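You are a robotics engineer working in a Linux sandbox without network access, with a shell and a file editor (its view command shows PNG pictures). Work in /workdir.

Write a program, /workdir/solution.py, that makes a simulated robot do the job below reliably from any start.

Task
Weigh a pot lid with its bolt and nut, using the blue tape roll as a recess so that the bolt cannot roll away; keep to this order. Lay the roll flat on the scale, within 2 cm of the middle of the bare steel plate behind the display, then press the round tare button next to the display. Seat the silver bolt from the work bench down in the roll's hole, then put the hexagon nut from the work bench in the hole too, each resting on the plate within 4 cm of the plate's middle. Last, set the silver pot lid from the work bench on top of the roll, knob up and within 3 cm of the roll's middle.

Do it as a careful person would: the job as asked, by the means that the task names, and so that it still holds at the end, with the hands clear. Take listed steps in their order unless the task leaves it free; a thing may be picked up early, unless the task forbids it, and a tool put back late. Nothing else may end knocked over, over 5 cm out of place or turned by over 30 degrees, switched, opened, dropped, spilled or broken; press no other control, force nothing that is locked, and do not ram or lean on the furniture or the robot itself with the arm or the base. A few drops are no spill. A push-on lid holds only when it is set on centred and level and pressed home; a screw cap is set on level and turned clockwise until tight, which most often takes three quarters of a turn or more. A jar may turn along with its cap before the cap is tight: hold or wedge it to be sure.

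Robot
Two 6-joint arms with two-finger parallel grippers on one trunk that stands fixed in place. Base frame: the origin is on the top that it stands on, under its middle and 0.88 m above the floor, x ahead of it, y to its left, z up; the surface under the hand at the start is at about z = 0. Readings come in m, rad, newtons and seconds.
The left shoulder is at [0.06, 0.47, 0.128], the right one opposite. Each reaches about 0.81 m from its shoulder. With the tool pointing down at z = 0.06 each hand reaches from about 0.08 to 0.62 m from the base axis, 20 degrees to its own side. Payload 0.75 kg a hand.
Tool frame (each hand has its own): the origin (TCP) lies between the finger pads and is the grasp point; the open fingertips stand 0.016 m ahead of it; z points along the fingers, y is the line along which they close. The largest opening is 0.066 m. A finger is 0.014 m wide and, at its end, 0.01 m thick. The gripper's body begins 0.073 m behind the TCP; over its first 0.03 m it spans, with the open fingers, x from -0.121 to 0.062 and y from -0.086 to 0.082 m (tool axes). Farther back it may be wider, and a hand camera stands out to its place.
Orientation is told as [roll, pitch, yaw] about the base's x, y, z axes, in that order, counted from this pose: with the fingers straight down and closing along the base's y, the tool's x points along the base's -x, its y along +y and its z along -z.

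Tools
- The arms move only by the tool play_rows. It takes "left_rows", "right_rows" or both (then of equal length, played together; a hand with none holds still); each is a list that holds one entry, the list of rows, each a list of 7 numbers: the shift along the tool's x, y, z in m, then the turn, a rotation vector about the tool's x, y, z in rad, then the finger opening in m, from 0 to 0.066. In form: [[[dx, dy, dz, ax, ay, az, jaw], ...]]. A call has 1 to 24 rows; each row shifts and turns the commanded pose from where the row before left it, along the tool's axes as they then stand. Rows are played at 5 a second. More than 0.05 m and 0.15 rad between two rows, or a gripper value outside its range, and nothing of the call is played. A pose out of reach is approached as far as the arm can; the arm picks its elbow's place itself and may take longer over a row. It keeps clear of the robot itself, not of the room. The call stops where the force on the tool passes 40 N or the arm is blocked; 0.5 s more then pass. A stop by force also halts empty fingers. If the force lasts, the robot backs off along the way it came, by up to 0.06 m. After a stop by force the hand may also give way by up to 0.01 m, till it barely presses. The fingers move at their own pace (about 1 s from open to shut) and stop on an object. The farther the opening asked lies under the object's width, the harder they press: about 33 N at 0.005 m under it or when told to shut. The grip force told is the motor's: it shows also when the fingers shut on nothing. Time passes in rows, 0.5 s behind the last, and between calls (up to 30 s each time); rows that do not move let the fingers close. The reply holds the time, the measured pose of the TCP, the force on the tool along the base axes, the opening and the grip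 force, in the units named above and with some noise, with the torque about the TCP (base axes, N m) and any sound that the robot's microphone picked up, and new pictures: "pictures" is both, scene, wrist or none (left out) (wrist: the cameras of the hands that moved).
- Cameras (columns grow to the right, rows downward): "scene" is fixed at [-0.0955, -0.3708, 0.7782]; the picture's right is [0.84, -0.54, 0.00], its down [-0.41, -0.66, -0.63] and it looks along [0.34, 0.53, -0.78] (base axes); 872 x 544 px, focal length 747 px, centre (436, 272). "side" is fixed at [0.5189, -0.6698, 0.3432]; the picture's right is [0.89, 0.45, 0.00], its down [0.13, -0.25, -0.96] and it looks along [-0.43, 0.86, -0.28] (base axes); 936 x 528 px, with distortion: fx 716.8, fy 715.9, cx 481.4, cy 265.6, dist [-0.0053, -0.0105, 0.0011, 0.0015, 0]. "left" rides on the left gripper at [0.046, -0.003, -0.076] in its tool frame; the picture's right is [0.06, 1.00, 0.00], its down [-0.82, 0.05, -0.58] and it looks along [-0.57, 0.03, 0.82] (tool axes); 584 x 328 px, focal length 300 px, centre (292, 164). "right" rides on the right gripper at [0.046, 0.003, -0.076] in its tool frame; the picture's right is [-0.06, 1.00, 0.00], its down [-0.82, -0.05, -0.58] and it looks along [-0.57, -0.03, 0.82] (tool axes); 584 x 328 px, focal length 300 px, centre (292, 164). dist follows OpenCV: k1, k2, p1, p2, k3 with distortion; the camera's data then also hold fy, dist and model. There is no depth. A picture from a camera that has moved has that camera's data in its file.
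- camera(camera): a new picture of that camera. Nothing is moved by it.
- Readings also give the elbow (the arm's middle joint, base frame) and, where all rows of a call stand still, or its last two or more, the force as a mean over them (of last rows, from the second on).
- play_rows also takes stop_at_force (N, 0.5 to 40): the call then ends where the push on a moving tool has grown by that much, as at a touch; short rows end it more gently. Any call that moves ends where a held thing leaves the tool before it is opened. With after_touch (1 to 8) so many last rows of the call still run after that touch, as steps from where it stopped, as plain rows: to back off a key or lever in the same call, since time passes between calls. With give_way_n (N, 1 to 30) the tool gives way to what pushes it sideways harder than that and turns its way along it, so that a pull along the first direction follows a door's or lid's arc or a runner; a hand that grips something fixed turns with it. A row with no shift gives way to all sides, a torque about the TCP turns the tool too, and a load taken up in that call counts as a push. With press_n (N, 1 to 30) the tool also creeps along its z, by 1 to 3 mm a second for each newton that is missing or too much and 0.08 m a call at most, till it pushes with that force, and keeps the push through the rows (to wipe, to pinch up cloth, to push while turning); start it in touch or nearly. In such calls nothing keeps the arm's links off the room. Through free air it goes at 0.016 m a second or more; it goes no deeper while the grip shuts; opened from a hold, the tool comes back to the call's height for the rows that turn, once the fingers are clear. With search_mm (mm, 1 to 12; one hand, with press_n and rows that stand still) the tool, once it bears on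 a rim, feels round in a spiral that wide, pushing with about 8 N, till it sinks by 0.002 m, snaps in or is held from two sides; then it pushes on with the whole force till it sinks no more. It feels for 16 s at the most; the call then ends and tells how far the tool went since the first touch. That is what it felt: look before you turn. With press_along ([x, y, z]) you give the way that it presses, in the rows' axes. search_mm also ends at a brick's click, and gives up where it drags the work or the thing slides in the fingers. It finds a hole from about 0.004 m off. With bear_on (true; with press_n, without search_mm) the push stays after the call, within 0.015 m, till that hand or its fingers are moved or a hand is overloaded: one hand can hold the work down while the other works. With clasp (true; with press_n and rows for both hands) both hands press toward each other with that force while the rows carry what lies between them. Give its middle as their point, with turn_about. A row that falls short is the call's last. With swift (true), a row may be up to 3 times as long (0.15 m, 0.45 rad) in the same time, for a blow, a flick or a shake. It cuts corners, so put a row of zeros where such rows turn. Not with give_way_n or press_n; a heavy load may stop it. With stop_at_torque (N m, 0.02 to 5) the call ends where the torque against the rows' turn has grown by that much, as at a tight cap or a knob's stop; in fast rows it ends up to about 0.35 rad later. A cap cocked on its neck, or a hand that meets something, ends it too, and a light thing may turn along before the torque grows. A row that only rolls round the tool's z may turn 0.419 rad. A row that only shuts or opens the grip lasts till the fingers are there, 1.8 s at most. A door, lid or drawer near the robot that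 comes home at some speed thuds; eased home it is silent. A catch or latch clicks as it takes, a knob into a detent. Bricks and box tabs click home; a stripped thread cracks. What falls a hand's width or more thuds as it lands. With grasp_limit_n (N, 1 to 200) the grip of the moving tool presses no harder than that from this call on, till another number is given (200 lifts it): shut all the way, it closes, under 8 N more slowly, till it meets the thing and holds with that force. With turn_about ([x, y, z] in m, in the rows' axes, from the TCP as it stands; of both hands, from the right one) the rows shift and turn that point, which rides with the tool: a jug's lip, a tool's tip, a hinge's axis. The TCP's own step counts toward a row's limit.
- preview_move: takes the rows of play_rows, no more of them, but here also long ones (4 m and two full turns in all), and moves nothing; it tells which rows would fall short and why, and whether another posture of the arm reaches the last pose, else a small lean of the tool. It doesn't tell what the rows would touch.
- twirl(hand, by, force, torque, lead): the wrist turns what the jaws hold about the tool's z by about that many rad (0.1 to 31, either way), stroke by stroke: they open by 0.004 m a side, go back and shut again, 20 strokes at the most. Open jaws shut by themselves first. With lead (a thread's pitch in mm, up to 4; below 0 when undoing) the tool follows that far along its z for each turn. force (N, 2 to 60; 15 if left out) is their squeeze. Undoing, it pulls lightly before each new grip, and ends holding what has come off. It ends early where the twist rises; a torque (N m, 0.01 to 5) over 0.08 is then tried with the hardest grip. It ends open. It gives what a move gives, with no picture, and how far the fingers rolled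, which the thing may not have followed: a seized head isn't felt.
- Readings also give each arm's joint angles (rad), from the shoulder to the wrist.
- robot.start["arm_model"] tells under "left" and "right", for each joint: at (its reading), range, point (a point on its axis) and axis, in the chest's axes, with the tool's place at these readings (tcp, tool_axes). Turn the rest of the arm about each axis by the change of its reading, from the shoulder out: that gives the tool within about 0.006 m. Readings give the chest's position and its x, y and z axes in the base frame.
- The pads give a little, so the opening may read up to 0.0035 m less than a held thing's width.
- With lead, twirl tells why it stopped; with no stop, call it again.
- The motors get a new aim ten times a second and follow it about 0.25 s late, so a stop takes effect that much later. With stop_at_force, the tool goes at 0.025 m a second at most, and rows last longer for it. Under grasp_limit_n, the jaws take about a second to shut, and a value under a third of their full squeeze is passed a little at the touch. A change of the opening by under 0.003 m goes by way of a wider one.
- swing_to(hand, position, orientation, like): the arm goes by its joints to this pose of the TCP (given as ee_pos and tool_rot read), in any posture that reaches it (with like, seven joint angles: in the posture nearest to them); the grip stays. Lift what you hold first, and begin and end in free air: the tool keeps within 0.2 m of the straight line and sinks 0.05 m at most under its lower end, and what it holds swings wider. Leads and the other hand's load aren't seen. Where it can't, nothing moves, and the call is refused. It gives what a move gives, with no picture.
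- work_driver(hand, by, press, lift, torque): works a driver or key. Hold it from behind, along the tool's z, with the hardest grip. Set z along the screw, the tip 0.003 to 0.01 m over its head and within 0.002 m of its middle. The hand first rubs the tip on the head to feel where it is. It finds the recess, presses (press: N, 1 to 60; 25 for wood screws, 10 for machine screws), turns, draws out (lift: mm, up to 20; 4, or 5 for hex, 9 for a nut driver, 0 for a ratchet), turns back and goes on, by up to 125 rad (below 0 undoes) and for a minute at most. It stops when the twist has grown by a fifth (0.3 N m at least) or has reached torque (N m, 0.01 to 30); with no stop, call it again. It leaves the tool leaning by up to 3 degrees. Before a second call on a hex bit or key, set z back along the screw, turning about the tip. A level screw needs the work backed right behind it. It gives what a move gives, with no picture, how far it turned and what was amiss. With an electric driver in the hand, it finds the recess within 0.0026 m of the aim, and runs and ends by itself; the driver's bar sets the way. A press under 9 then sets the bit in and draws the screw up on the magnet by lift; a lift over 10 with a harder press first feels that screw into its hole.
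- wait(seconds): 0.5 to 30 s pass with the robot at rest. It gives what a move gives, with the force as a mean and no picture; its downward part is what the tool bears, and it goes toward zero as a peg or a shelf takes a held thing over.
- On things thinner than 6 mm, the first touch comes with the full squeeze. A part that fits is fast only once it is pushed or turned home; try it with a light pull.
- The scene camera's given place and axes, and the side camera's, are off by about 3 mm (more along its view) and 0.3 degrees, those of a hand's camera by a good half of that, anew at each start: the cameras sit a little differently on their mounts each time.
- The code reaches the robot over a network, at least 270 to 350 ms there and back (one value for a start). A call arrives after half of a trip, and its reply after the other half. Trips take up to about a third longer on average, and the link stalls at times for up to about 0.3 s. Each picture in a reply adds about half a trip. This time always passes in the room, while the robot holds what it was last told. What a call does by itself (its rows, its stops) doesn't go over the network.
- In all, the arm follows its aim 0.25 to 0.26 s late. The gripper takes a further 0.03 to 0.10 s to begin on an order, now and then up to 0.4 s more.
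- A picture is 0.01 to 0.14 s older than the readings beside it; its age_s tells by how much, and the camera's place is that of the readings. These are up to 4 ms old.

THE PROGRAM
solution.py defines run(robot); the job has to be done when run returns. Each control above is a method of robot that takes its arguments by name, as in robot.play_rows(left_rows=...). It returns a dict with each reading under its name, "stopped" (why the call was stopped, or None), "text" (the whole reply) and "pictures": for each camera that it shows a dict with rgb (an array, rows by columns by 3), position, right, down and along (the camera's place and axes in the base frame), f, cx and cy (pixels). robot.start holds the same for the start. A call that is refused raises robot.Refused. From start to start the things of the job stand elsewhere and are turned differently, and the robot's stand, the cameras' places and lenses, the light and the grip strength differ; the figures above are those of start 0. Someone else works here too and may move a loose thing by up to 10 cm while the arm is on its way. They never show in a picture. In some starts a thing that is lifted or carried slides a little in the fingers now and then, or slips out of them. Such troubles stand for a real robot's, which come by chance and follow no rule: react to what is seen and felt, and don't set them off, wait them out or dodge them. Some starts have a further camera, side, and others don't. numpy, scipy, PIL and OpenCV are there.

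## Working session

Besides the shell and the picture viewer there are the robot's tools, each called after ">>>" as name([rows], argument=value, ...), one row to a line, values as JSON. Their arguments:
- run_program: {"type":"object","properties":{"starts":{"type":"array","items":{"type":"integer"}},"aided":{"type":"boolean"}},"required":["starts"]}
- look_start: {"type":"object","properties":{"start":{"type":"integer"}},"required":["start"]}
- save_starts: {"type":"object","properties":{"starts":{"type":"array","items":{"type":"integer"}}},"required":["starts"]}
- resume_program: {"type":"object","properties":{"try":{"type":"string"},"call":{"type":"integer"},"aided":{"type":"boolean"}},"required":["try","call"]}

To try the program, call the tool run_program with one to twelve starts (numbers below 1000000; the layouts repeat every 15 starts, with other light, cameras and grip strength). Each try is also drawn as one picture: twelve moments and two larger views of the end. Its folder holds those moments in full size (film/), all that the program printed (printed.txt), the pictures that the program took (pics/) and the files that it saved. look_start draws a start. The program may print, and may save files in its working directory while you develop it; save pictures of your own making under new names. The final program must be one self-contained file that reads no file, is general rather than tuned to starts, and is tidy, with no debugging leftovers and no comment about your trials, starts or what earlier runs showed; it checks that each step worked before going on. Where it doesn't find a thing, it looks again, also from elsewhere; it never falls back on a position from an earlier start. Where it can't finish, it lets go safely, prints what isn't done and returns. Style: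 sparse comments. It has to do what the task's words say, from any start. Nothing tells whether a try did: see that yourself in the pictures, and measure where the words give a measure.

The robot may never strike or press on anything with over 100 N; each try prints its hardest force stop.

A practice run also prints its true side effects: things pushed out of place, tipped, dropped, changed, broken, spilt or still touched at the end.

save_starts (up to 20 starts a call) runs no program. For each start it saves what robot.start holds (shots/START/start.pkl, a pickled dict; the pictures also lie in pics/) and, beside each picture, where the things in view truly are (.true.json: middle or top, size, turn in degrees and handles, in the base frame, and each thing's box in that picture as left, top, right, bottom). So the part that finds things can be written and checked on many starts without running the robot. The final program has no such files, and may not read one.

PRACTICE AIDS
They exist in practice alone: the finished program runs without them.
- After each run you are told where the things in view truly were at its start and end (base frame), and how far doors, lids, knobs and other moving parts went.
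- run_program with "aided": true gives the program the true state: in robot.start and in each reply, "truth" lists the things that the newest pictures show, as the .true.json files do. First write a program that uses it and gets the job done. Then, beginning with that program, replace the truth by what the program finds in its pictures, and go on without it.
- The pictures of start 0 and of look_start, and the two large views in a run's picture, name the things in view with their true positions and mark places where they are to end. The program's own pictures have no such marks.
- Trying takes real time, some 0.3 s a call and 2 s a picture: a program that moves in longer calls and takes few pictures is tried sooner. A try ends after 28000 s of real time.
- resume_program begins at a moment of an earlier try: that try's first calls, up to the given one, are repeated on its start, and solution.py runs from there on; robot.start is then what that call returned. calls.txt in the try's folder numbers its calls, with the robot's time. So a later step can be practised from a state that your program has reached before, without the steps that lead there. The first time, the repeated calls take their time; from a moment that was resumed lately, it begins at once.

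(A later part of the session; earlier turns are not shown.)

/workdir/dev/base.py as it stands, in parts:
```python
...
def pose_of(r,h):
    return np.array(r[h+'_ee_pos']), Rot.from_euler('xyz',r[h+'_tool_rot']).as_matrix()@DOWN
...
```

View /tmp/a.png

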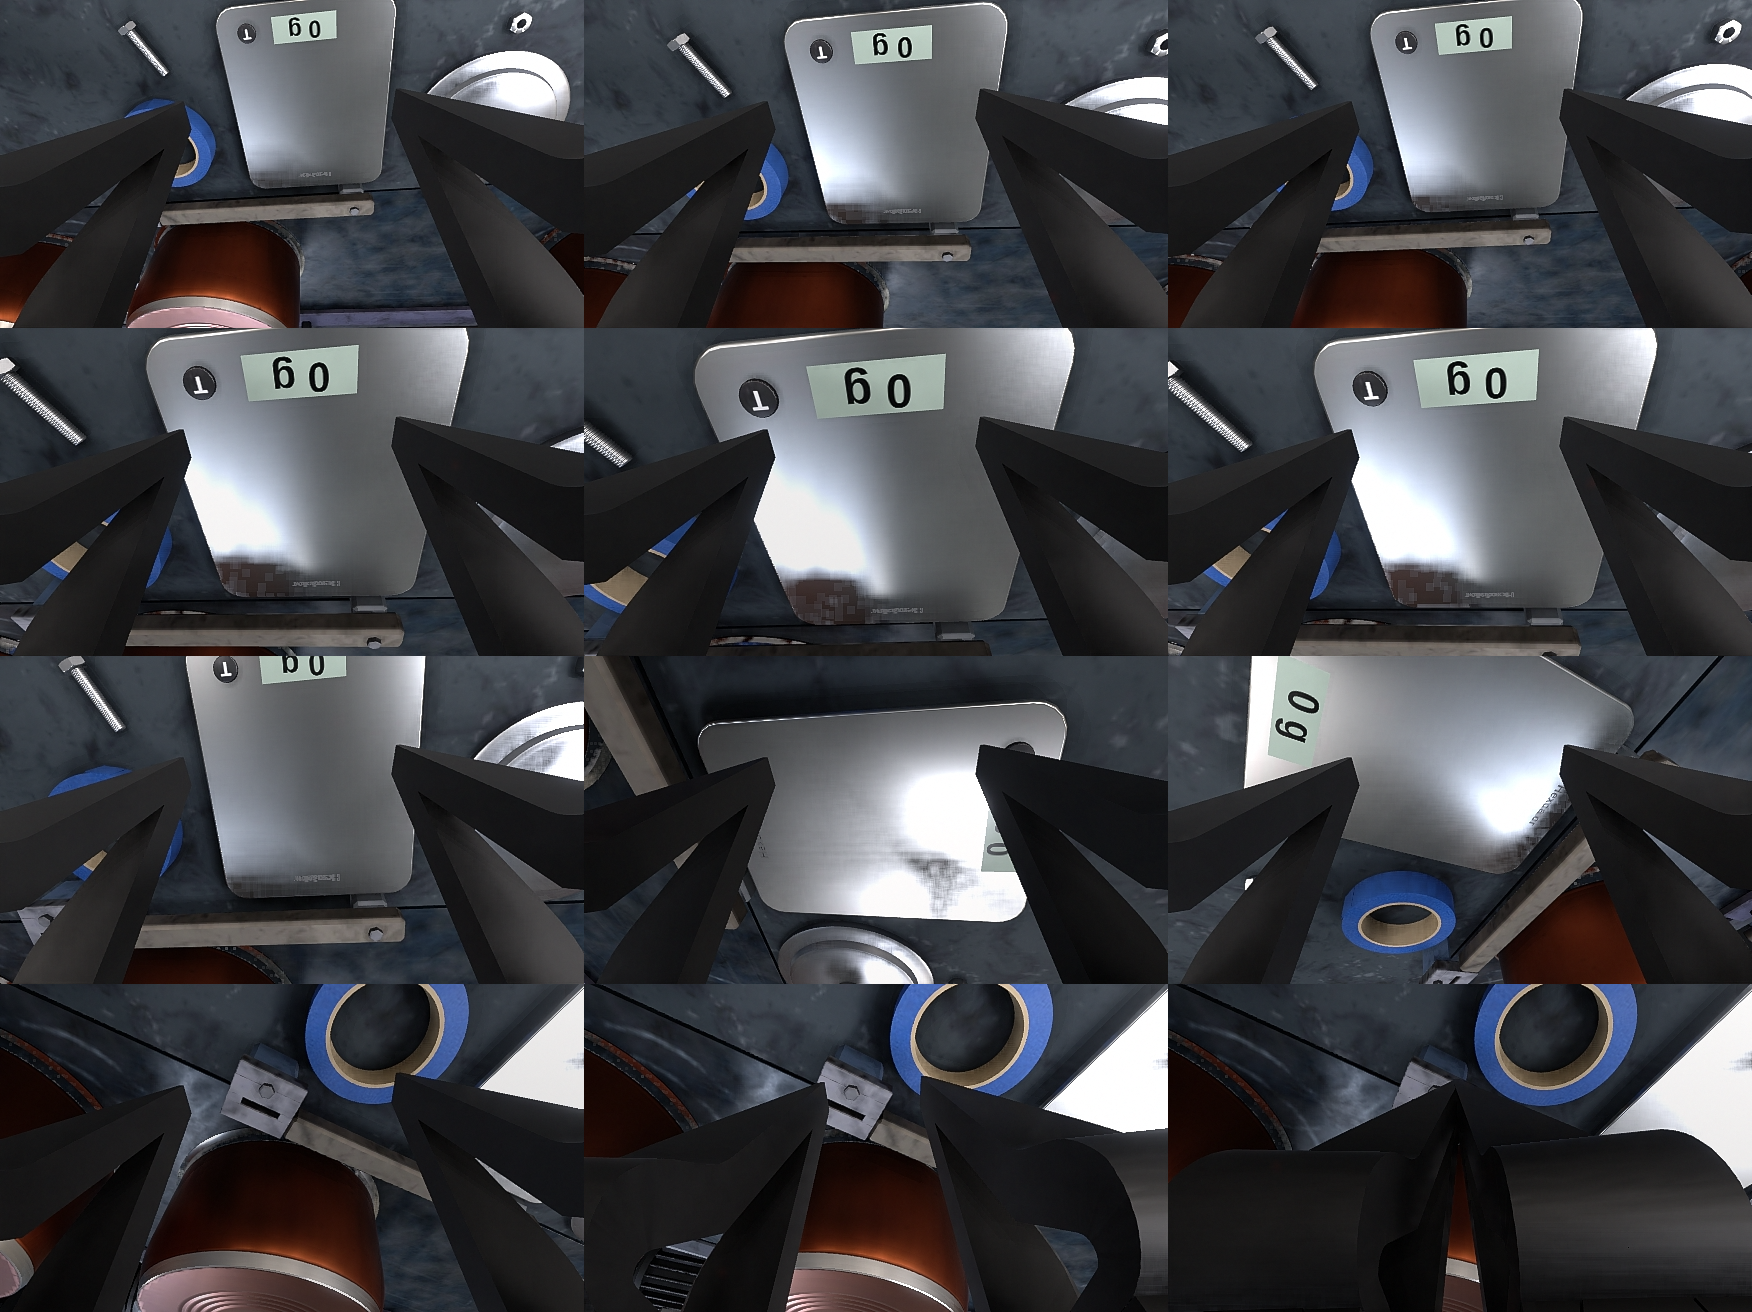

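```bash
cd /workdir; cat > dev/util.py <<'E'
import numpy as np, cv2, pickle, json, glob
from PIL import Image
def load(s):
    d=pickle.load(open(f'/workdir/shots/{s}/start.pkl','rb')); T={}
    for f in glob.glob(f'/workdir/shots/{s}/pics/*.true.json'):
        for t in json.load(open(f))['things']: T[t['name']]=t
    return d,T
def proj(c,P):
    P=np.asarray(P,float)-c['position']
    x,y,z=P@c['right'],P@c['down'],P@c['along']
    x,y=x/z,y/z
    if 'dist' in c:
        k1,k2,p1,p2,k3=c['dist']; r2=x*x+y*y; k=1+k1*r2+k2*r2**2+k3*r2**3
        x,y=x*k+2*p1*x*y+p2*(r2+2*x*x),y*k+p1*(r2+2*y*y)+2*p2*x*y
    return np.stack([c['f']*x+c['cx'],c.get('fy',c['f'])*y+c['cy']],-1)
def ortho(c,x0,x1,y0,y1,z,res):
    xs=np.arange(x1,x0,-res); ys=np.arange(y1,y0,-res)
    Y,X=np.meshgrid(ys,xs); uv=proj(c,np.stack([X,Y,np.full_like(X,z)],-1)).astype(np.float32)
    return cv2.remap(c['rgb'],uv[...,0]-.5,uv[...,1]-.5,cv2.INTER_CUBIC)
def sheet(ims,cols,path='/tmp/a.png'):
    h=max(i.shape[0] for i in ims); w=max(i.shape[1] for i in ims); rows=-(-len(ims)//cols)
    W=np.zeros((rows*h,cols*w,3),np.uint8)
    for k,i in enumerate(ims):
        if i.ndim==2: i=np.dstack([i]*3)
        W[(k//cols)*h:(k//cols)*h+i.shape[0],(k%cols)*w:(k%cols)*w+i.shape[1]]=i
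    Image.fromarray(W).save(path)
E
cd dev; python3 -c "
from util import *
ims=[]
for s in [0,5,13]:
    d,T=load(s); x,y,_=T['kitchen scale']['centre']
    im=ortho(d['pictures']['scene'],x-.125,x+.125,y-.1,y+.1,.018,.0004)
    for k in range(0,625,25): im[k,:8]=255,0,0
    for k in range(0,500,25): im[:8,k]=255,0,0
    ims.append(im)
sheet(ims,3)
"
```

```text
(no output)
```

View /tmp/a.png

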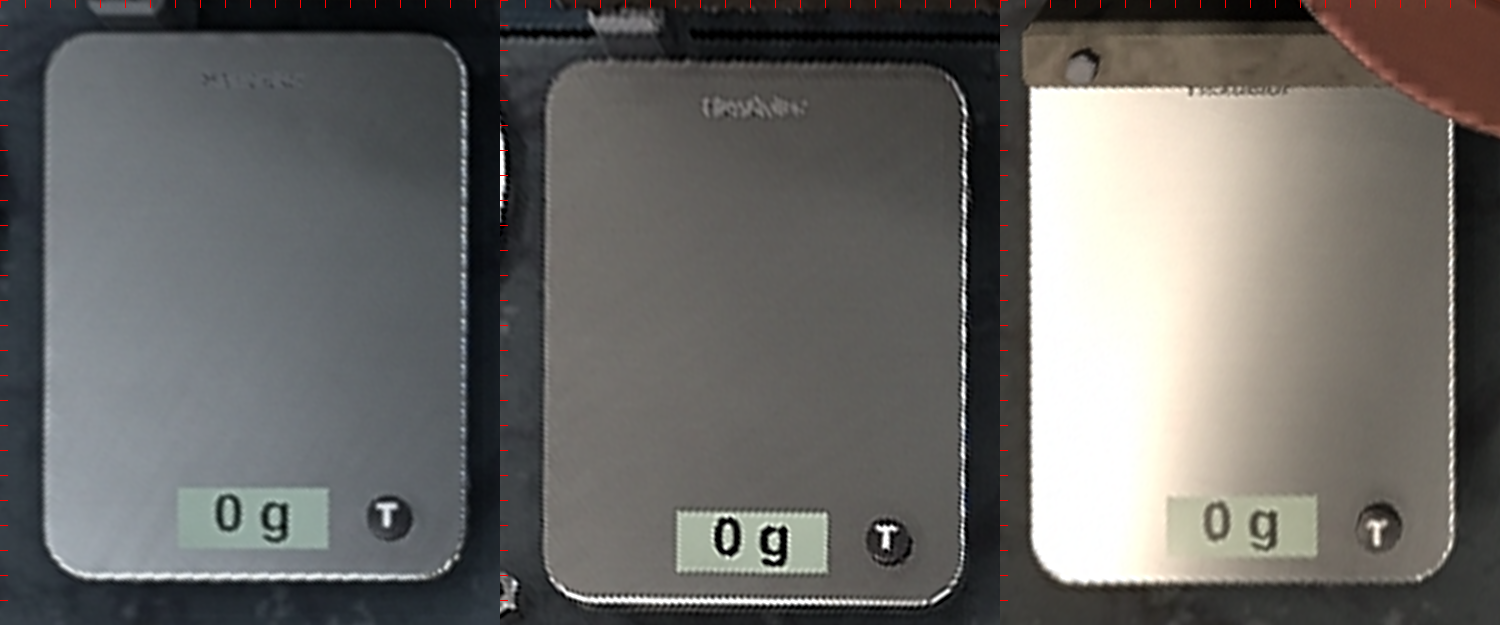

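```bash
cd /workdir; cat > dev/fit0.py <<'E'
from util import *
from scipy.spatial.transform import Rotation as Rot
from scipy.optimize import least_squares
def poly(P,step,closed=True):
    P=np.array(P,float); out=[];tan=[]
    for a,b in zip(P,np.roll(P,-1,0)):
        L=np.linalg.norm(b-a); n=max(1,int(round(L/step)))
        for t in (np.arange(n)+.5)/n: out.append(a+t*(b-a)); tan.append((b-a)/L)
    return np.array(out),np.array(tan)
def ring(c,r,n):
    a=np.arange(n)*2*np.pi/n
    return np.array(c)+r*np.stack([np.cos(a),np.sin(a),0*a],1),np.stack([-np.sin(a),np.cos(a),0*a],1)
def rrect(a,b,r,z):
    P=[]
    for k,(sx,sy) in enumerate([(1,1),(-1,1),(-1,-1),(1,-1)]):
        for t in np.linspace(0,np.pi/2,5): P.append([sx*(a-r)+r*np.cos(t+k*np.pi/2),sy*(b-r)+r*np.sin(t+k*np.pi/2),z])
    return P
def scale_model():
    parts=[poly(rrect(.1095,.0845,.02,.0175),.006),poly([[-.073,.03,.018],[-.097,.03,.018],[-.097,-.03,.018],[-.073,-.03,.018]],.003),ring([-.0855,-.055,.020],.009,16)]
    return np.vstack([p[0] for p in parts]),np.vstack([p[1] for p in parts])
def moved(c,x):
    R=Rot.from_rotvec(x[:3]).as_matrix(); d=dict(c)
    for k in('right','down','along'): d[k]=R@c[k]
    d['position']=c['position']+x[3:6]; return d
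def fingers(c,o):
    m=np.zeros(c['rgb'].shape[:2],np.uint8); s=(0.066-o)*1580
    cv2.fillPoly(m,[np.int32([[188+s,95],[197+s,128],[145+s*2,328],[0,328],[0,140]]),np.int32([[390-s,82],[384-s,118],[460-s*2,328],[584,328],[584,110]])],1)
    return m>0
def fit(c,P,T,mask,coarse=True,x0=None):
    g=cv2.GaussianBlur(np.log(c['rgb'].astype(np.float32)+25),(0,0),1.0)
    gx=cv2.Sobel(g,cv2.CV_32F,1,0)/8; gy=cv2.Sobel(g,cv2.CV_32F,0,1)/8
    gx[mask]=0; gy[mask]=0
    def samp(uv,n):
        u=(uv[...,0]-.5).astype(np.float32); v=(uv[...,1]-.5).astype(np.float32)
        a=cv2.remap(gx,u,v,cv2.INTER_LINEAR); b=cv2.remap(gy,u,v,cv2.INTER_LINEAR)
        return np.linalg.norm(a*n[...,0,None]+b*n[...,1,None],axis=-1)
    def pn(x):
        d=moved(c,x); uv=proj(d,P); t=proj(d,P+T*1e-4)-uv; t/=np.linalg.norm(t,axis=1,keepdims=True)
        return uv,np.stack([t[:,1],-t[:,0]],1)
    x=np.zeros(6) if x0 is None else x0.copy()
    starts=[x]
    if coarse:
        cand=[]
        for a in np.radians(np.arange(-7,7.1,.7)):
            for b in np.radians(np.arange(-7,7.1,.7)):
                for e in np.radians([-3,0,3]):
                    y=np.r_[a*c['right']+b*c['down']+e*c['along'],0,0,0]; uv,n=pn(y)
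                    s=samp(uv[:,None]+n[:,None]*np.arange(-3,4)[None,:,None],n[:,None]).max(1)
                    cand.append((np.minimum(s,.15).sum(),y))
        cand.sort(key=lambda k:-k[0]); starts=[k[1] for k in cand[:6]]
    best=None
    for x in starts:
        for rg in [10,8,6,4,3,3,2]:
            uv,n=pn(x); o=np.arange(-rg,rg+.01,.25)
            s=samp(uv[:,None]+n[:,None]*o[None,:,None],n[:,None])
            k=(s*np.exp(-.5*(o/rg)**2)).argmax(1); w=np.minimum(s[np.arange(len(k)),k]/.08,1)**2
            tgt=uv+n*o[k][:,None]
            f=lambda y:np.r_[((proj(moved(c,y),P)-tgt)*n).sum(1)*np.sqrt(w),y[:3]/.3,y[3:]/.05]
            x=least_squares(f,x,loss='cauchy',f_scale=max(.4,rg/5),x_scale=[1,1,1,.2,.2,.2]).x
        r=f(x)[:len(w)]; sc=(w*(abs(r)<1)).sum()
        if best is None or sc>best[0]: best=(sc,x,np.sqrt((np.minimum(r**2,1)).sum()/w.sum()))
    return best
def draw(c,P,col=(255,0,0),im=None):
    im=c['rgb'].copy() if im is None else im
    for u,v in proj(c,P):
        if abs(u)<3000 and abs(v)<3000: cv2.circle(im,(int(u),int(v)),1,col,-1)
    return im
if __name__=='__main__':
    from base import pose_of
    L=pickle.load(open('../runs/002_start0/log.pkl','rb')); P,T=scale_model(); P=P+[.305,.019,0]; ims=[]
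    for r in L[:12]:
        c=r['pictures']['right']; sc,x,e=fit(c,P,T,fingers(c,.066))
        p,R=pose_of(r,'right'); dR=Rot.from_rotvec(x[:3]).as_matrix()
        tcp=c['position']+x[3:]+dR@(p-c['position'])
        print(p,np.round(r['right_joint angles'],2),'n %.0f e %.2f'%(sc,e),'rot',np.degrees(x[:3]).round(2),'tcp err',((tcp-p)*1000).round(1))
        ims.append(draw(moved(c,x),P))
    sheet(ims[6:],3)
E
cd dev; time python3 fit0.py
```

```text
[0.1995 0.0177 0.2527] [ 1.29  0.69  0.    0.43 -0.    2.02  1.29] n 167 e 0.32 rot [-1.61 -0.31 -2.41] tcp err [ 7.4 -3.1 -4. ]
[0.2003 0.0206 0.1864] [ 1.3   0.61  0.    0.81 -0.    1.76  1.29] n 177 e 0.26 rot [-1.85 -0.39 -2.14] tcp err [ 7.3 -2.6 -3.1]
[ 0.2    -0.0077  0.1901] [ 1.28  0.47  0.    1.03 -0.    1.67  1.28] n 163 e 0.28 rot [-1.67 -0.4  -2.  ] tcp err [ 7.4 -2.1 -3.7]
[0.2018 0.0168 0.2028] [ 1.29  0.57  0.    0.82 -0.    1.75  1.29] n 168 e 0.27 rot [-1.92 -0.41 -2.17] tcp err [ 7.3 -2.6 -3.6]
[0.2014 0.0488 0.2021] [ 1.31  0.83  0.    0.35 -0.    1.97  1.3 ] n 180 e 0.31 rot [-1.94 -0.42 -2.44] tcp err [ 6.9 -3.1 -4.4]
[0.2004 0.0259 0.1881] [ 1.3   0.63  0.    0.76 -0.    1.78  1.3 ] n 180 e 0.25 rot [-1.83 -0.51 -2.14] tcp err [ 7.1 -2.3 -3.7]
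[0.2183 0.021  0.1131] [ 1.26  0.61  0.    1.05 -0.    1.5   1.26] n 145 e 0.41 rot [-1.68 -0.23 -2.08] tcp err [ 7.1 -3.  -3.1]
[0.2193 0.0219 0.0852] [ 1.26  0.61  0.    1.14 -0.    1.38  1.26] n 147 e 0.42 rot [-1.83 -0.47 -1.88] tcp err [ 6.6 -2.5 -3.1]
[0.2183 0.0178 0.1035] [ 1.26  0.61  0.    1.08 -0.    1.48  1.26] n 149 e 0.36 rot [-1.72 -0.36 -1.98] tcp err [ 6.8 -2.7 -3.9]
[0.2716 0.0191 0.1765] [1.08 0.94 0.   0.24 0.26 2.07 1.18] n 117 e 0.28 rot [-2.45  0.2  -2.11] tcp err [ 5.7 -4.3 -5.6]
[ 0.281  -0.0597  0.1153] [ 1.13  0.38  0.    1.42 -0.13  1.31 -0.4 ] n 96 e 0.34 rot [-0.92 -0.26 -1.72] tcp err [ 5.1 -1.5 -5.4]
[0.281  0.0698 0.127 ] [ 1.23  1.02  0.    0.25 -0.14  1.82  2.21] n 74 e 0.56 rot [ 3.87  2.16 -4.62] tcp err [ 16.  -14.6   9.7]
real	0m5.751s
user	0m5.669s
sys	0m0.143s
```

View /tmp/a.png

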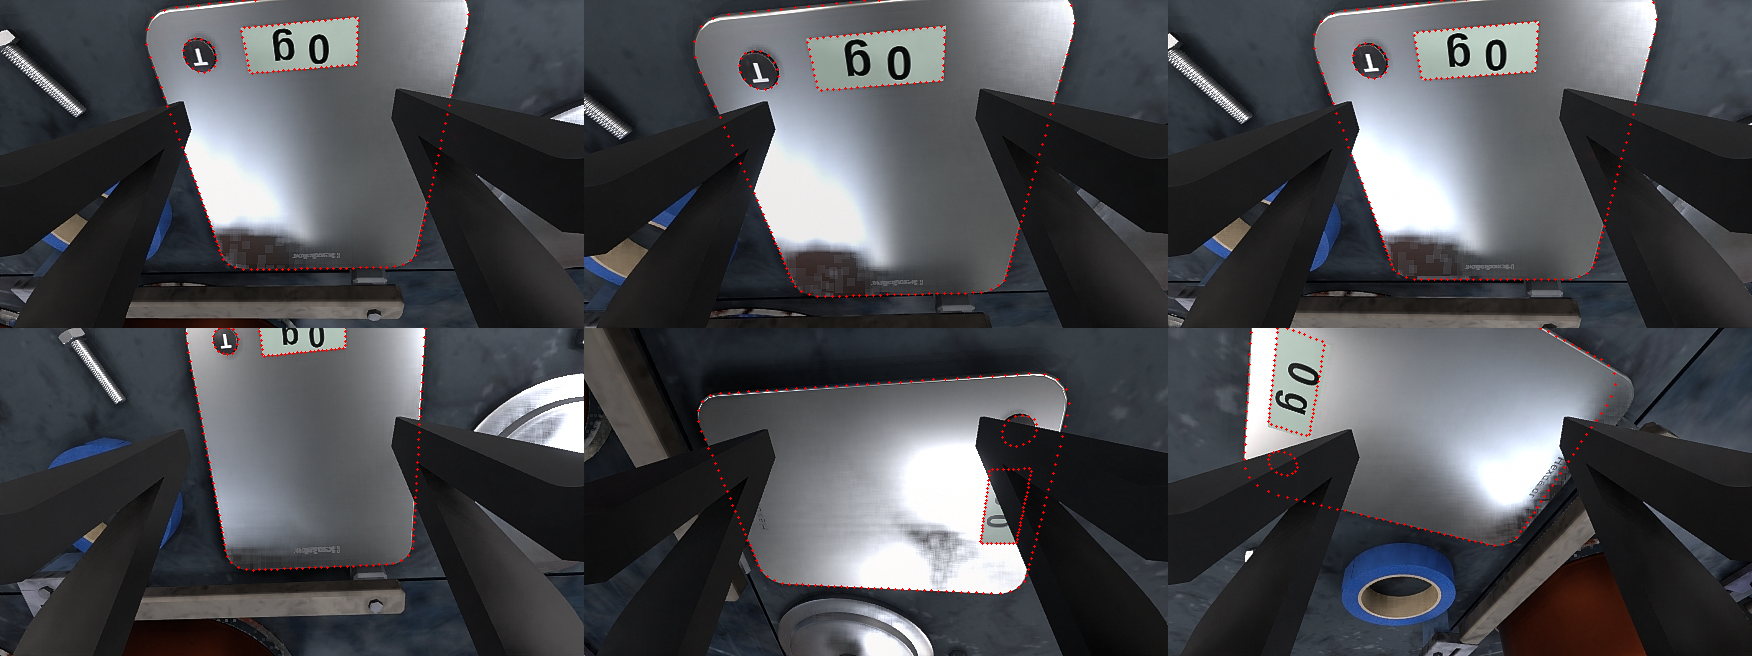

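```bash
cd /workdir; cat > dev/base.py <<'E'
import numpy as np, pickle
from scipy.spatial.transform import Rotation as Rot
DOWN=np.diag([-1.,1.,-1.])
JOINTS=[0,1,3,4,5,6]
def rot(v): return Rot.from_rotvec(v).as_matrix()
def rotvec(R): return Rot.from_matrix(R).as_rotvec()
def pose_of(r,h):
    return np.array(r[h+'_ee_pos']), Rot.from_euler('xyz',r[h+'_tool_rot']).as_matrix()@DOWN
def ori(yaw,pitch=0,roll=0):
    return Rot.from_euler('xyz',[roll,pitch,yaw]).as_matrix()@DOWN
class Kin:
    def __init__(s,start,h):
        m=start['arm_model'][h]; c=np.array(start['chest position'])
        s.at=np.array(m['at'])[JOINTS]; s.pt=np.array(m['point'])[JOINTS]+c; s.ax=np.array(m['axis'])[JOINTS]
        s.ax/=np.linalg.norm(s.ax,axis=1,keepdims=True); s.rng=np.array(m['range'])[JOINTS]
        s.tcp=np.array(m['tcp'])+c; s.R0=Rot.from_matrix(np.array(m['tool_axes']).T).as_matrix()
    def fk(s,q,full=False):
        R,t=np.eye(3),np.zeros(3); pts=[];axs=[]
        for Q,p,a in zip(rot(s.ax*(q-s.at)[:,None]),s.pt,s.ax):
            pts.append(R@p+t); axs.append(R@a)
            t=t+R@(p-Q@p); R=R@Q
        p=R@s.tcp+t; axs=np.array(axs); pts=np.array(pts)
        J=np.vstack([np.cross(axs,p-pts).T,axs.T])
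        return (p,R@s.R0,J,pts,axs) if full else (p,R@s.R0,J)
    def ik(s,p,R,q):
        q=np.array(q,float)
        for _ in range(60):
            a,B,J=s.fk(q); e=np.r_[p-a,rotvec(R@B.T)]
            if np.abs(e).max()<1e-5: return q
            d=np.linalg.solve(J.T@J+1e-5*np.eye(6),J.T@e); q=np.clip(q+d*min(1,.4/np.abs(d).max()),s.rng[:,0],s.rng[:,1])
        return None
class Arm:
    def __init__(s,robot,h):
        s.robot,s.h=robot,h; s.r=robot.start; s.k=Kin(robot.start,h)
        s.p,s.R=pose_of(s.r,h); s.jaw=0.066; s.q=s.k.at.copy(); s.log=[]
    def rows(s,p,R,step=0.04,turn=0.14):
        rv=rotvec(s.R.T@R)
        n=int(max(1,np.ceil(np.linalg.norm(p-s.p)/step),np.ceil(np.linalg.norm(rv)/turn)))
        out=[];Rc=s.R.copy();d=(p-s.p)/n; q=s.q
        for i in range(n):
            out.append([*map(float,Rc.T@d),*map(float,rv/n),s.jaw]); Rc=Rc@rot(rv/n)
            q=s.k.ik(s.p+d*(i+1),Rc,q)
            if q is None or q[2]<.4 or (np.minimum(q-s.k.rng[:,0],s.k.rng[:,1]-q)<.08).any(): return None,None
        return out,q
    def go(s,p,R=None,jaw=None,step=0.04,pics=None,hold=0,tag='',**kw):
        p=np.array(p,float); R=s.R if R is None else R
        if jaw is not None: s.jaw=jaw
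        rows,q=s.rows(p,R,step)
        if rows is None: print(s.h,tag,'unreachable',p.round(3)); return None
        rows=rows+[[0,0,0,0,0,0,s.jaw]]*hold
        while rows:
            a={s.h+'_rows':[rows[:24]]}; rows=rows[24:]
            if pics and not rows: a['pictures']=pics
            s.r=s.robot.play_rows(**a,**kw)
        s.p,s.R,s.q=p,R,q
        s.log.append(dict(s.r,h=s.h,cp=p,cR=R,cq=q,tag=tag,jaw=s.jaw))
        if s.r['stopped'] or 'reach' in s.r['text']: print(s.r['stopped'],s.r['text'])
        return s.r
E
cat dev/base.py > solution.py; cat >> solution.py <<'E'
def look(A,t,z,yaw,back,tag,pics='wrist',extra=0):
    sh=A.k.pt[1]; t=np.array([t[0],t[1],0.])
    p=t-back*np.array([np.cos(yaw),np.sin(yaw),0])+[0,0,z]
    u=p-sh; u[2]=0; u/=np.linalg.norm(u)
    for lean in np.radians([0,6,12,18,24]):
        R=rot(np.cross([0,0,-1],u)*(lean+extra))@ori(yaw)
        if A.rows(p,R)[0] is not None: return A.go(p,R,pics=pics,tag=tag)
    print('no way',tag)
def run(robot):
    rs=np.random.RandomState(int(abs(robot.start['pictures']['scene']['position'][0])*1e4))
    T={t['name']:t for t in robot.start['truth']}
    L,Rr=Arm(robot,'left'),Arm(robot,'right')
    sc=T['kitchen scale']['centre']; pan=[sc[0]+.018,sc[1]]
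    L.go([0.22,0.42,0.28],ori(0)); Rr.go([0.22,-0.42,0.28],ori(0),pics='scene',tag='parked')
    for A,sg in ((Rr,1),(L,-1)):
        look(A,[.19,sc[1]-sg*.06],.22,0,0,'scale')
        look(A,pan,.16,sg*.5,.09,'scale')
        look(A,pan,.14,sg*1.1,.07,'scale')
        look(A,pan,.12,sg*1.6,.05,'scale',extra=.1)
        look(A,pan,.09,sg*.8,.0,'scale',extra=.2)
        look(A,pan,.10,0,.09,'scale')
        look(A,pan,.14,-sg*.6,.07,'scale')
        for n in (['masking tape','bolt'] if sg>0 else ['metal lid','nut']):
            if n not in T: continue
            c=T[n]['centre']; top=2*c[2]
            yaw=rs.uniform(-.6,1.3)*sg
            look(A,c,.12+top*.6,yaw,.06,n)
            yaw+=rs.uniform(-.3,.3)
            look(A,c,.06+top,yaw,.0 if top<.02 else .04,n)
            if top<.02: look(A,c,.045,yaw,.0,n); look(A,c,.12,yaw,.0,n,pics=None)
        A.go([0.22,-sg*0.42,0.28],ori(0))
    pickle.dump(dict(start=robot.start,log=Rr.log+L.log),open('log.pkl','wb'))
E
```

```text
(no output)
```

>>> run_program(starts=[1,2,3,4,5,9,10,11], aided=true)

```text
start 1: the program ran to its end; ended at 63 s after 30 calls; force stops 0; side effects: none; picture: runs/003_start1/film.png
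truly, at the start (base frame, m): masking tape middle [0.332, -0.29, 0.013], turned -119.0 degrees; kitchen scale pan top [0.323, -0.081, 0.018], turned -90.0 degrees; kitchen scale tare button middle [0.219, -0.136, 0.019], slid to -0.0 (shut 0.0, open 0.002); bolt middle [0.182, -0.258, 0.009], turned 148.0 degrees; nut middle [0.208, 0.027, 0.004], turned 74.0 degrees; metal lid middle [0.35, 0.12, 0.031], turned -90.0 degrees; kitchen scale middle [0.305, -0.081, 0.009], turned -90.0 degrees; copper drum middle [0.588, -0.239, 0.072], turned -70.0 degrees; sanding block middle [0.27, 0.27, 0.015], turned -10.0 degrees; copper drum middle [0.62, -0.558, 0.072], turned -20.0 degrees; hand brush middle [0.4, 0.37, 0.039], turned -87.0 degrees
truly, at the end (base frame, m): masking tape middle [0.332, -0.29, 0.013], turned -119.0 degrees; kitchen scale pan top [0.323, -0.081, 0.018], turned -90.0 degrees; kitchen scale tare button middle [0.219, -0.136, 0.019], slid to -0.0 (shut 0.0, open 0.002); bolt middle [0.182, -0.258, 0.009], turned 148.0 degrees; nut middle [0.208, 0.027, 0.004], turned 74.0 degrees; metal lid middle [0.35, 0.12, 0.031], turned -90.0 degrees; polish tin middle [0.265, 0.42, 0.014], turned -80.0 degrees; degreaser bottle trigger middle [0.375, 0.609, 0.18], turned to -0.0 degrees (shut 0.0, open 20.0); hand brush middle [0.4, 0.37, 0.039], turned -87.0 degrees; degreaser bottle middle [0.385, 0.58, 0.112], turned -70.0 degrees; sanding block middle [0.27, 0.27, 0.015], turned -10.0 degrees; index card middle [0.25, 0.6, 0.001], turned -86.0 degrees; ink pad middle [0.143, 0.625, 0.008], turned 0.0 degrees; pot handle middle [0.046, 0.653, 0.008], turned -81.0 degrees; copper drum middle [0.6, 0.39, 0.072], turned -90.0 degrees; pot handle middle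 [-0.018, 0.649, 0.008], turned -90.0 degrees
truly, parts that move: kitchen scale tare button slides from 0 (shut) to 2 (open) mm: -0 at the start, -0 to -0 on the way, -0 at the end; degreaser bottle trigger turns from 0 (shut) to 20 (open) degrees: -0 at the start, -0 to -0 on the way, -0 at the end

start 2: the program ran to its end; ended at 61 s after 30 calls; force stops 0; side effects: none; picture: runs/003_start2/film.png
truly, at the start (base frame, m): masking tape middle [0.311, -0.214, 0.013], turned -94.0 degrees; kitchen scale pan top [0.323, -0.031, 0.018], turned -90.0 degrees; kitchen scale tare button middle [0.219, -0.086, 0.019], slid to -0.0 (shut 0.0, open 0.002); bolt middle [0.191, -0.207, 0.009], turned -44.0 degrees; nut middle [0.24, 0.094, 0.004], turned 171.0 degrees; metal lid middle [0.35, 0.17, 0.031], turned -90.0 degrees; kitchen scale middle [0.305, -0.031, 0.009], turned -90.0 degrees; sanding block middle [0.27, 0.32, 0.015], turned -10.0 degrees; hand brush middle [0.4, 0.42, 0.039], turned -87.0 degrees; copper drum middle [0.588, -0.189, 0.072], turned -70.0 degrees; copper drum middle [0.62, -0.508, 0.072], turned -20.0 degrees
truly, at the end (base frame, m): masking tape middle [0.311, -0.214, 0.013], turned -94.0 degrees; kitchen scale pan top [0.323, -0.031, 0.018], turned -90.0 degrees; kitchen scale tare button middle [0.219, -0.086, 0.019], slid to -0.0 (shut 0.0, open 0.002); bolt middle [0.191, -0.207, 0.009], turned -44.0 degrees; nut middle [0.24, 0.094, 0.004], turned 171.0 degrees; metal lid middle [0.32, 0.169, 0.031], turned -90.0 degrees; polish tin middle [0.265, 0.47, 0.014], turned -80.0 degrees; sanding block middle [0.27, 0.32, 0.015], turned -10.0 degrees; hand brush middle [0.4, 0.42, 0.039], turned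 -87.0 degrees; degreaser bottle trigger middle [0.375, 0.659, 0.18], turned to -0.0 degrees (shut 0.0, open 20.0); degreaser bottle middle [0.385, 0.63, 0.112], turned -70.0 degrees; index card middle [0.25, 0.65, 0.001], turned -86.0 degrees; ink pad middle [0.143, 0.675, 0.008], turned 0.0 degrees; copper drum middle [0.6, 0.44, 0.072], turned -90.0 degrees; pot handle middle [0.046, 0.703, 0.008], turned -81.0 degrees; copper drum middle [0.62, -0.508, 0.072], turned -20.0 degrees
truly, parts that move: kitchen scale tare button slides from 0 (shut) to 2 (open) mm: -0 at the start, -0 to -0 on the way, -0 at the end; degreaser bottle trigger turns from 0 (shut) to 20 (open) degrees: -0 at the start, -0 to -0 on the way, -0 at the end

start 3: the program ran to its end; ended at 61 s after 30 calls; force stops 0; side effects: none; picture: runs/003_start3/film.png
truly, at the start (base frame, m): masking tape middle [0.322, -0.234, 0.013], turned 8.0 degrees; kitchen scale pan top [0.323, -0.031, 0.018], turned -90.0 degrees; kitchen scale tare button middle [0.219, -0.086, 0.019], slid to -0.0 (shut 0.0, open 0.002); bolt middle [0.193, -0.177, 0.009], turned -90.0 degrees; nut middle [0.219, 0.165, 0.004], turned -26.0 degrees; metal lid middle [0.35, 0.17, 0.031], turned -90.0 degrees; kitchen scale middle [0.305, -0.031, 0.009], turned -90.0 degrees; copper drum middle [0.62, -0.508, 0.072], turned -20.0 degrees; copper drum middle [0.588, -0.189, 0.072], turned -70.0 degrees; sanding block middle [0.27, 0.32, 0.015], turned -10.0 degrees; hand brush middle [0.4, 0.42, 0.039], turned -87.0 degrees
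truly, at the end (base frame, m): masking tape middle [0.322, -0.234, 0.013], turned 8.0 degrees; kitchen scale pan top [0.323, -0.031, 0.018], turned -90.0 degrees; kitchen scale tare button middle [0.219, -0.086, 0.019], slid to -0.0 (shut 0.0, open 0.002); bolt middle [0.193, -0.177, 0.009], turned -90.0 degrees; nut middle [0.219, 0.165, 0.004], turned -26.0 degrees; metal lid middle [0.35, 0.17, 0.031], turned -90.0 degrees; polish tin middle [0.265, 0.47, 0.014], turned -80.0 degrees; sanding block middle [0.27, 0.32, 0.015], turned -10.0 degrees; hand brush middle [0.4, 0.42, 0.039], turned -87.0 degrees; degreaser bottle middle [0.385, 0.63, 0.112], turned -70.0 degrees; index card middle [0.25, 0.65, 0.001], turned -86.0 degrees; ink pad middle [0.143, 0.675, 0.008], turned 0.0 degrees; copper drum middle [0.6, 0.44, 0.072], turned -90.0 degrees; copper drum middle [0.62, -0.508, 0.072], turned -20.0 degrees
truly, parts that move: kitchen scale tare button slides from 0 (shut) to 2 (open) mm: -0 at the start, -0 to -0 on the way, -0 at the end

start 4: the program ran to its end; ended at 62 s after 30 calls; force stops 0; side effects: none; picture: runs/003_start4/film.png
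truly, at the start (base frame, m): masking tape middle [0.324, -0.296, 0.013], turned -59.0 degrees; kitchen scale pan top [0.323, -0.081, 0.018], turned -90.0 degrees; kitchen scale tare button middle [0.219, -0.136, 0.019], slid to -0.0 (shut 0.0, open 0.002); bolt middle [0.192, -0.23, 0.009], turned 3.0 degrees; nut middle [0.232, 0.14, 0.004], turned 150.0 degrees; metal lid middle [0.35, 0.12, 0.031], turned -90.0 degrees; kitchen scale middle [0.305, -0.081, 0.009], turned -90.0 degrees; sanding block middle [0.27, 0.27, 0.015], turned -10.0 degrees; hand brush middle [0.4, 0.37, 0.039], turned -87.0 degrees; copper drum middle [0.588, -0.239, 0.072], turned -70.0 degrees; copper drum middle [0.62, -0.558, 0.072], turned -20.0 degrees; polish tin middle [0.265, 0.42, 0.014], turned -80.0 degrees; copper drum middle [0.6, 0.39, 0.072], turned -90.0 degrees
truly, at the end (base frame, m): masking tape middle [0.324, -0.296, 0.013], turned -59.0 degrees; kitchen scale pan top [0.323, -0.081, 0.018], turned -90.0 degrees; kitchen scale tare button middle [0.219, -0.136, 0.019], slid to -0.0 (shut 0.0, open 0.002); bolt middle [0.192, -0.23, 0.009], turned 3.0 degrees; nut middle [0.232, 0.14, 0.004], turned 150.0 degrees; metal lid middle [0.35, 0.12, 0.031], turned -90.0 degrees; polish tin middle [0.265, 0.42, 0.014], turned -80.0 degrees; degreaser bottle middle [0.385, 0.58, 0.112], turned -70.0 degrees; hand brush middle [0.4, 0.37, 0.039], turned -87.0 degrees; sanding block middle [0.27, 0.27, 0.015], turned -10.0 degrees; index card middle [0.25, 0.6, 0.001], turned -86.0 degrees; ink pad middle [0.143, 0.625, 0.008], turned 0.0 degrees; pot handle middle [0.046, 0.653, 0.008], turned -81.0 degrees; copper drum middle [0.6, 0.39, 0.072], turned -90.0 degrees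; pot handle middle [-0.018, 0.649, 0.008], turned -90.0 degrees; steel parts dish middle [0.235, 0.76, 0.021], turned -90.0 degrees
truly, parts that move: kitchen scale tare button slides from 0 (shut) to 2 (open) mm: -0 at the start, -0 to -0 on the way, -0 at the end

start 5: the program ran to its end; ended at 61 s after 30 calls; force stops 0; side effects: none; picture: runs/003_start5/film.png
truly, at the start (base frame, m): masking tape middle [0.325, -0.226, 0.013], turned -66.0 degrees; kitchen scale pan top [0.323, -0.031, 0.018], turned -90.0 degrees; kitchen scale tare button middle [0.219, -0.086, 0.019], slid to -0.0 (shut 0.0, open 0.002); bolt middle [0.197, -0.218, 0.009], turned -149.0 degrees; nut middle [0.207, 0.079, 0.004], turned -6.0 degrees; metal lid middle [0.38, 0.164, 0.031], turned -91.0 degrees; kitchen scale middle [0.305, -0.031, 0.009], turned -90.0 degrees; copper drum middle [0.588, -0.189, 0.072], turned -70.0 degrees; sanding block middle [0.27, 0.32, 0.015], turned -10.0 degrees; copper drum middle [0.62, -0.508, 0.072], turned -20.0 degrees; hand brush middle [0.4, 0.42, 0.039], turned -87.0 degrees
truly, at the end (base frame, m): masking tape middle [0.325, -0.226, 0.013], turned -66.0 degrees; kitchen scale pan top [0.323, -0.031, 0.018], turned -90.0 degrees; kitchen scale tare button middle [0.219, -0.086, 0.019], slid to -0.0 (shut 0.0, open 0.002); bolt middle [0.197, -0.218, 0.009], turned -149.0 degrees; nut middle [0.207, 0.079, 0.004], turned -6.0 degrees; metal lid middle [0.38, 0.164, 0.031], turned -91.0 degrees; polish tin middle [0.265, 0.47, 0.014], turned -80.0 degrees; sanding block middle [0.27, 0.32, 0.015], turned -10.0 degrees; hand brush middle [0.4, 0.42, 0.039], turned -87.0 degrees; degreaser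 bottle trigger middle [0.375, 0.659, 0.18], turned to -0.0 degrees (shut 0.0, open 20.0); degreaser bottle middle [0.385, 0.63, 0.112], turned -70.0 degrees; index card middle [0.25, 0.65, 0.001], turned -86.0 degrees; ink pad middle [0.143, 0.675, 0.008], turned 0.0 degrees; copper drum middle [0.6, 0.44, 0.072], turned -90.0 degrees; pot handle middle [0.046, 0.703, 0.008], turned -81.0 degrees
truly, parts that move: kitchen scale tare button slides from 0 (shut) to 2 (open) mm: -0 at the start, -0 to -0 on the way, -0 at the end; degreaser bottle trigger turns from 0 (shut) to 20 (open) degrees: -0 at the start, -0 to -0 on the way, -0 at the end

start 9: the program ran to its end; ended at 62 s after 30 calls; force stops 0; side effects: none; picture: runs/003_start9/film.png
truly, at the start (base frame, m): masking tape middle [0.339, -0.249, 0.013], turned -163.0 degrees; kitchen scale pan top [0.323, -0.031, 0.018], turned -90.0 degrees; kitchen scale tare button middle [0.219, -0.086, 0.019], slid to -0.0 (shut 0.0, open 0.002); bolt middle [0.197, -0.246, 0.009], turned 164.0 degrees; nut middle [0.235, 0.084, 0.004], turned 128.0 degrees; metal lid middle [0.35, 0.17, 0.031], turned -90.0 degrees; kitchen scale middle [0.305, -0.031, 0.009], turned -90.0 degrees; copper drum middle [0.588, -0.189, 0.072], turned -70.0 degrees; copper drum middle [0.62, -0.508, 0.072], turned -20.0 degrees; sanding block middle [0.27, 0.32, 0.015], turned -10.0 degrees; hand brush middle [0.4, 0.42, 0.039], turned -87.0 degrees
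truly, at the end (base frame, m): masking tape middle [0.339, -0.249, 0.013], turned -163.0 degrees; kitchen scale pan top [0.323, -0.031, 0.018], turned -90.0 degrees; kitchen scale tare button middle [0.219, -0.086, 0.019], slid to -0.0 (shut 0.0, open 0.002); bolt middle [0.197, -0.246, 0.009], turned 164.0 degrees; nut middle [0.235, 0.084, 0.004], turned 128.0 degrees; metal lid middle [0.35, 0.17, 0.031], turned -90.0 degrees; polish tin middle [0.265, 0.47, 0.014], turned -80.0 degrees; sanding block middle [0.27, 0.32, 0.015], turned -10.0 degrees; hand brush middle [0.4, 0.42, 0.039], turned -87.0 degrees; degreaser bottle middle [0.385, 0.63, 0.112], turned -70.0 degrees; index card middle [0.25, 0.65, 0.001], turned -86.0 degrees; ink pad middle [0.143, 0.675, 0.008], turned 0.0 degrees; copper drum middle [0.6, 0.44, 0.072], turned -90.0 degrees; copper drum middle [0.62, -0.508, 0.072], turned -20.0 degrees
truly, parts that move: kitchen scale tare button slides from 0 (shut) to 2 (open) mm: -0 at the start, -0 to -0 on the way, -0 at the end

start 10: the program ran to its end; ended at 59 s after 30 calls; force stops 0; side effects: none; picture: runs/003_start10/film.png
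truly, at the start (base frame, m): masking tape middle [0.329, -0.281, 0.013], turned -35.0 degrees; kitchen scale pan top [0.323, -0.081, 0.018], turned -90.0 degrees; kitchen scale tare button middle [0.219, -0.136, 0.019], slid to -0.0 (shut 0.0, open 0.002); bolt middle [0.195, -0.213, 0.009], turned -157.0 degrees; nut middle [0.238, 0.069, 0.004], turned -44.0 degrees; metal lid middle [0.35, 0.12, 0.031], turned -90.0 degrees; kitchen scale middle [0.305, -0.081, 0.009], turned -90.0 degrees; sanding block middle [0.27, 0.27, 0.015], turned -10.0 degrees; hand brush middle [0.4, 0.37, 0.039], turned -87.0 degrees; copper drum middle [0.588, -0.239, 0.072], turned -70.0 degrees; polish tin middle [0.265, 0.42, 0.014], turned -80.0 degrees; copper drum middle [0.6, 0.39, 0.072], turned -90.0 degrees
truly, at the end (base frame, m): masking tape middle [0.329, -0.281, 0.013], turned -35.0 degrees; kitchen scale pan top [0.323, -0.081, 0.018], turned -90.0 degrees; kitchen scale tare button middle [0.219, -0.136, 0.019], slid to -0.0 (shut 0.0, open 0.002); bolt middle [0.195, -0.213, 0.009], turned -157.0 degrees; nut middle [0.238, 0.069, 0.004], turned -44.0 degrees; metal lid middle [0.35, 0.12, 0.031], turned -90.0 degrees; polish tin middle [0.265, 0.42, 0.014], turned -80.0 degrees; degreaser bottle middle [0.385, 0.58, 0.112], turned -70.0 degrees; hand brush middle [0.4, 0.37, 0.039], turned -87.0 degrees; sanding block middle [0.27, 0.27, 0.015], turned -10.0 degrees; index card middle [0.25, 0.6, 0.001], turned -86.0 degrees; ink pad middle [0.143, 0.625, 0.008], turned 0.0 degrees; pot handle middle [0.046, 0.653, 0.008], turned -81.0 degrees; copper drum middle [0.6, 0.39, 0.072], turned -90.0 degrees; rubber stamp middle [0.385, 0.73, 0.039], turned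 -90.0 degrees; steel parts dish middle [0.235, 0.76, 0.021], turned -90.0 degrees
truly, parts that move: kitchen scale tare button slides from 0 (shut) to 2 (open) mm: -0 at the start, -0 to -0 on the way, -0 at the end

start 11: the program ran to its end; ended at 64 s after 30 calls; force stops 0; side effects: none; picture: runs/003_start11/film.png
truly, at the start (base frame, m): masking tape middle [0.327, -0.199, 0.013], turned 63.0 degrees; kitchen scale pan top [0.323, 0.019, 0.018], turned -90.0 degrees; kitchen scale tare button middle [0.219, -0.036, 0.019], slid to -0.0 (shut 0.0, open 0.002); bolt middle [0.206, -0.183, 0.009], turned -109.0 degrees; nut middle [0.239, 0.273, 0.004], turned 150.0 degrees; metal lid middle [0.356, 0.211, 0.031], turned 2.0 degrees; kitchen scale middle [0.305, 0.019, 0.009], turned -90.0 degrees; copper drum middle [0.588, -0.139, 0.072], turned -70.0 degrees; sanding block middle [0.27, 0.37, 0.015], turned -10.0 degrees; hand brush middle [0.4, 0.47, 0.039], turned -87.0 degrees; copper drum middle [0.62, -0.458, 0.072], turned -20.0 degrees
truly, at the end (base frame, m): masking tape middle [0.327, -0.199, 0.013], turned 63.0 degrees; kitchen scale pan top [0.323, 0.019, 0.018], turned -90.0 degrees; kitchen scale tare button middle [0.219, -0.036, 0.019], slid to -0.0 (shut 0.0, open 0.002); bolt middle [0.206, -0.183, 0.009], turned -109.0 degrees; nut middle [0.239, 0.273, 0.004], turned 150.0 degrees; metal lid middle [0.356, 0.211, 0.031], turned 2.0 degrees; sanding block middle [0.27, 0.37, 0.015], turned -10.0 degrees; polish tin middle [0.265, 0.52, 0.014], turned -80.0 degrees; hand brush middle [0.4, 0.47, 0.039], turned -87.0 degrees; degreaser bottle trigger middle [0.375, 0.709, 0.18], turned to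 -0.0 degrees (shut 0.0, open 20.0); degreaser bottle middle [0.385, 0.68, 0.112], turned -70.0 degrees; index card middle [0.25, 0.7, 0.001], turned -86.0 degrees; ink pad middle [0.143, 0.725, 0.008], turned 0.0 degrees; copper drum middle [0.6, 0.49, 0.072], turned -90.0 degrees; copper drum middle [0.62, -0.458, 0.072], turned -20.0 degrees
truly, parts that move: kitchen scale tare button slides from 0 (shut) to 2 (open) mm: -0 at the start, -0 to -0 on the way, -0 at the end; degreaser bottle trigger turns from 0 (shut) to 20 (open) degrees: -0 at the start, -0 to -0 on the way, -0 at the end
```

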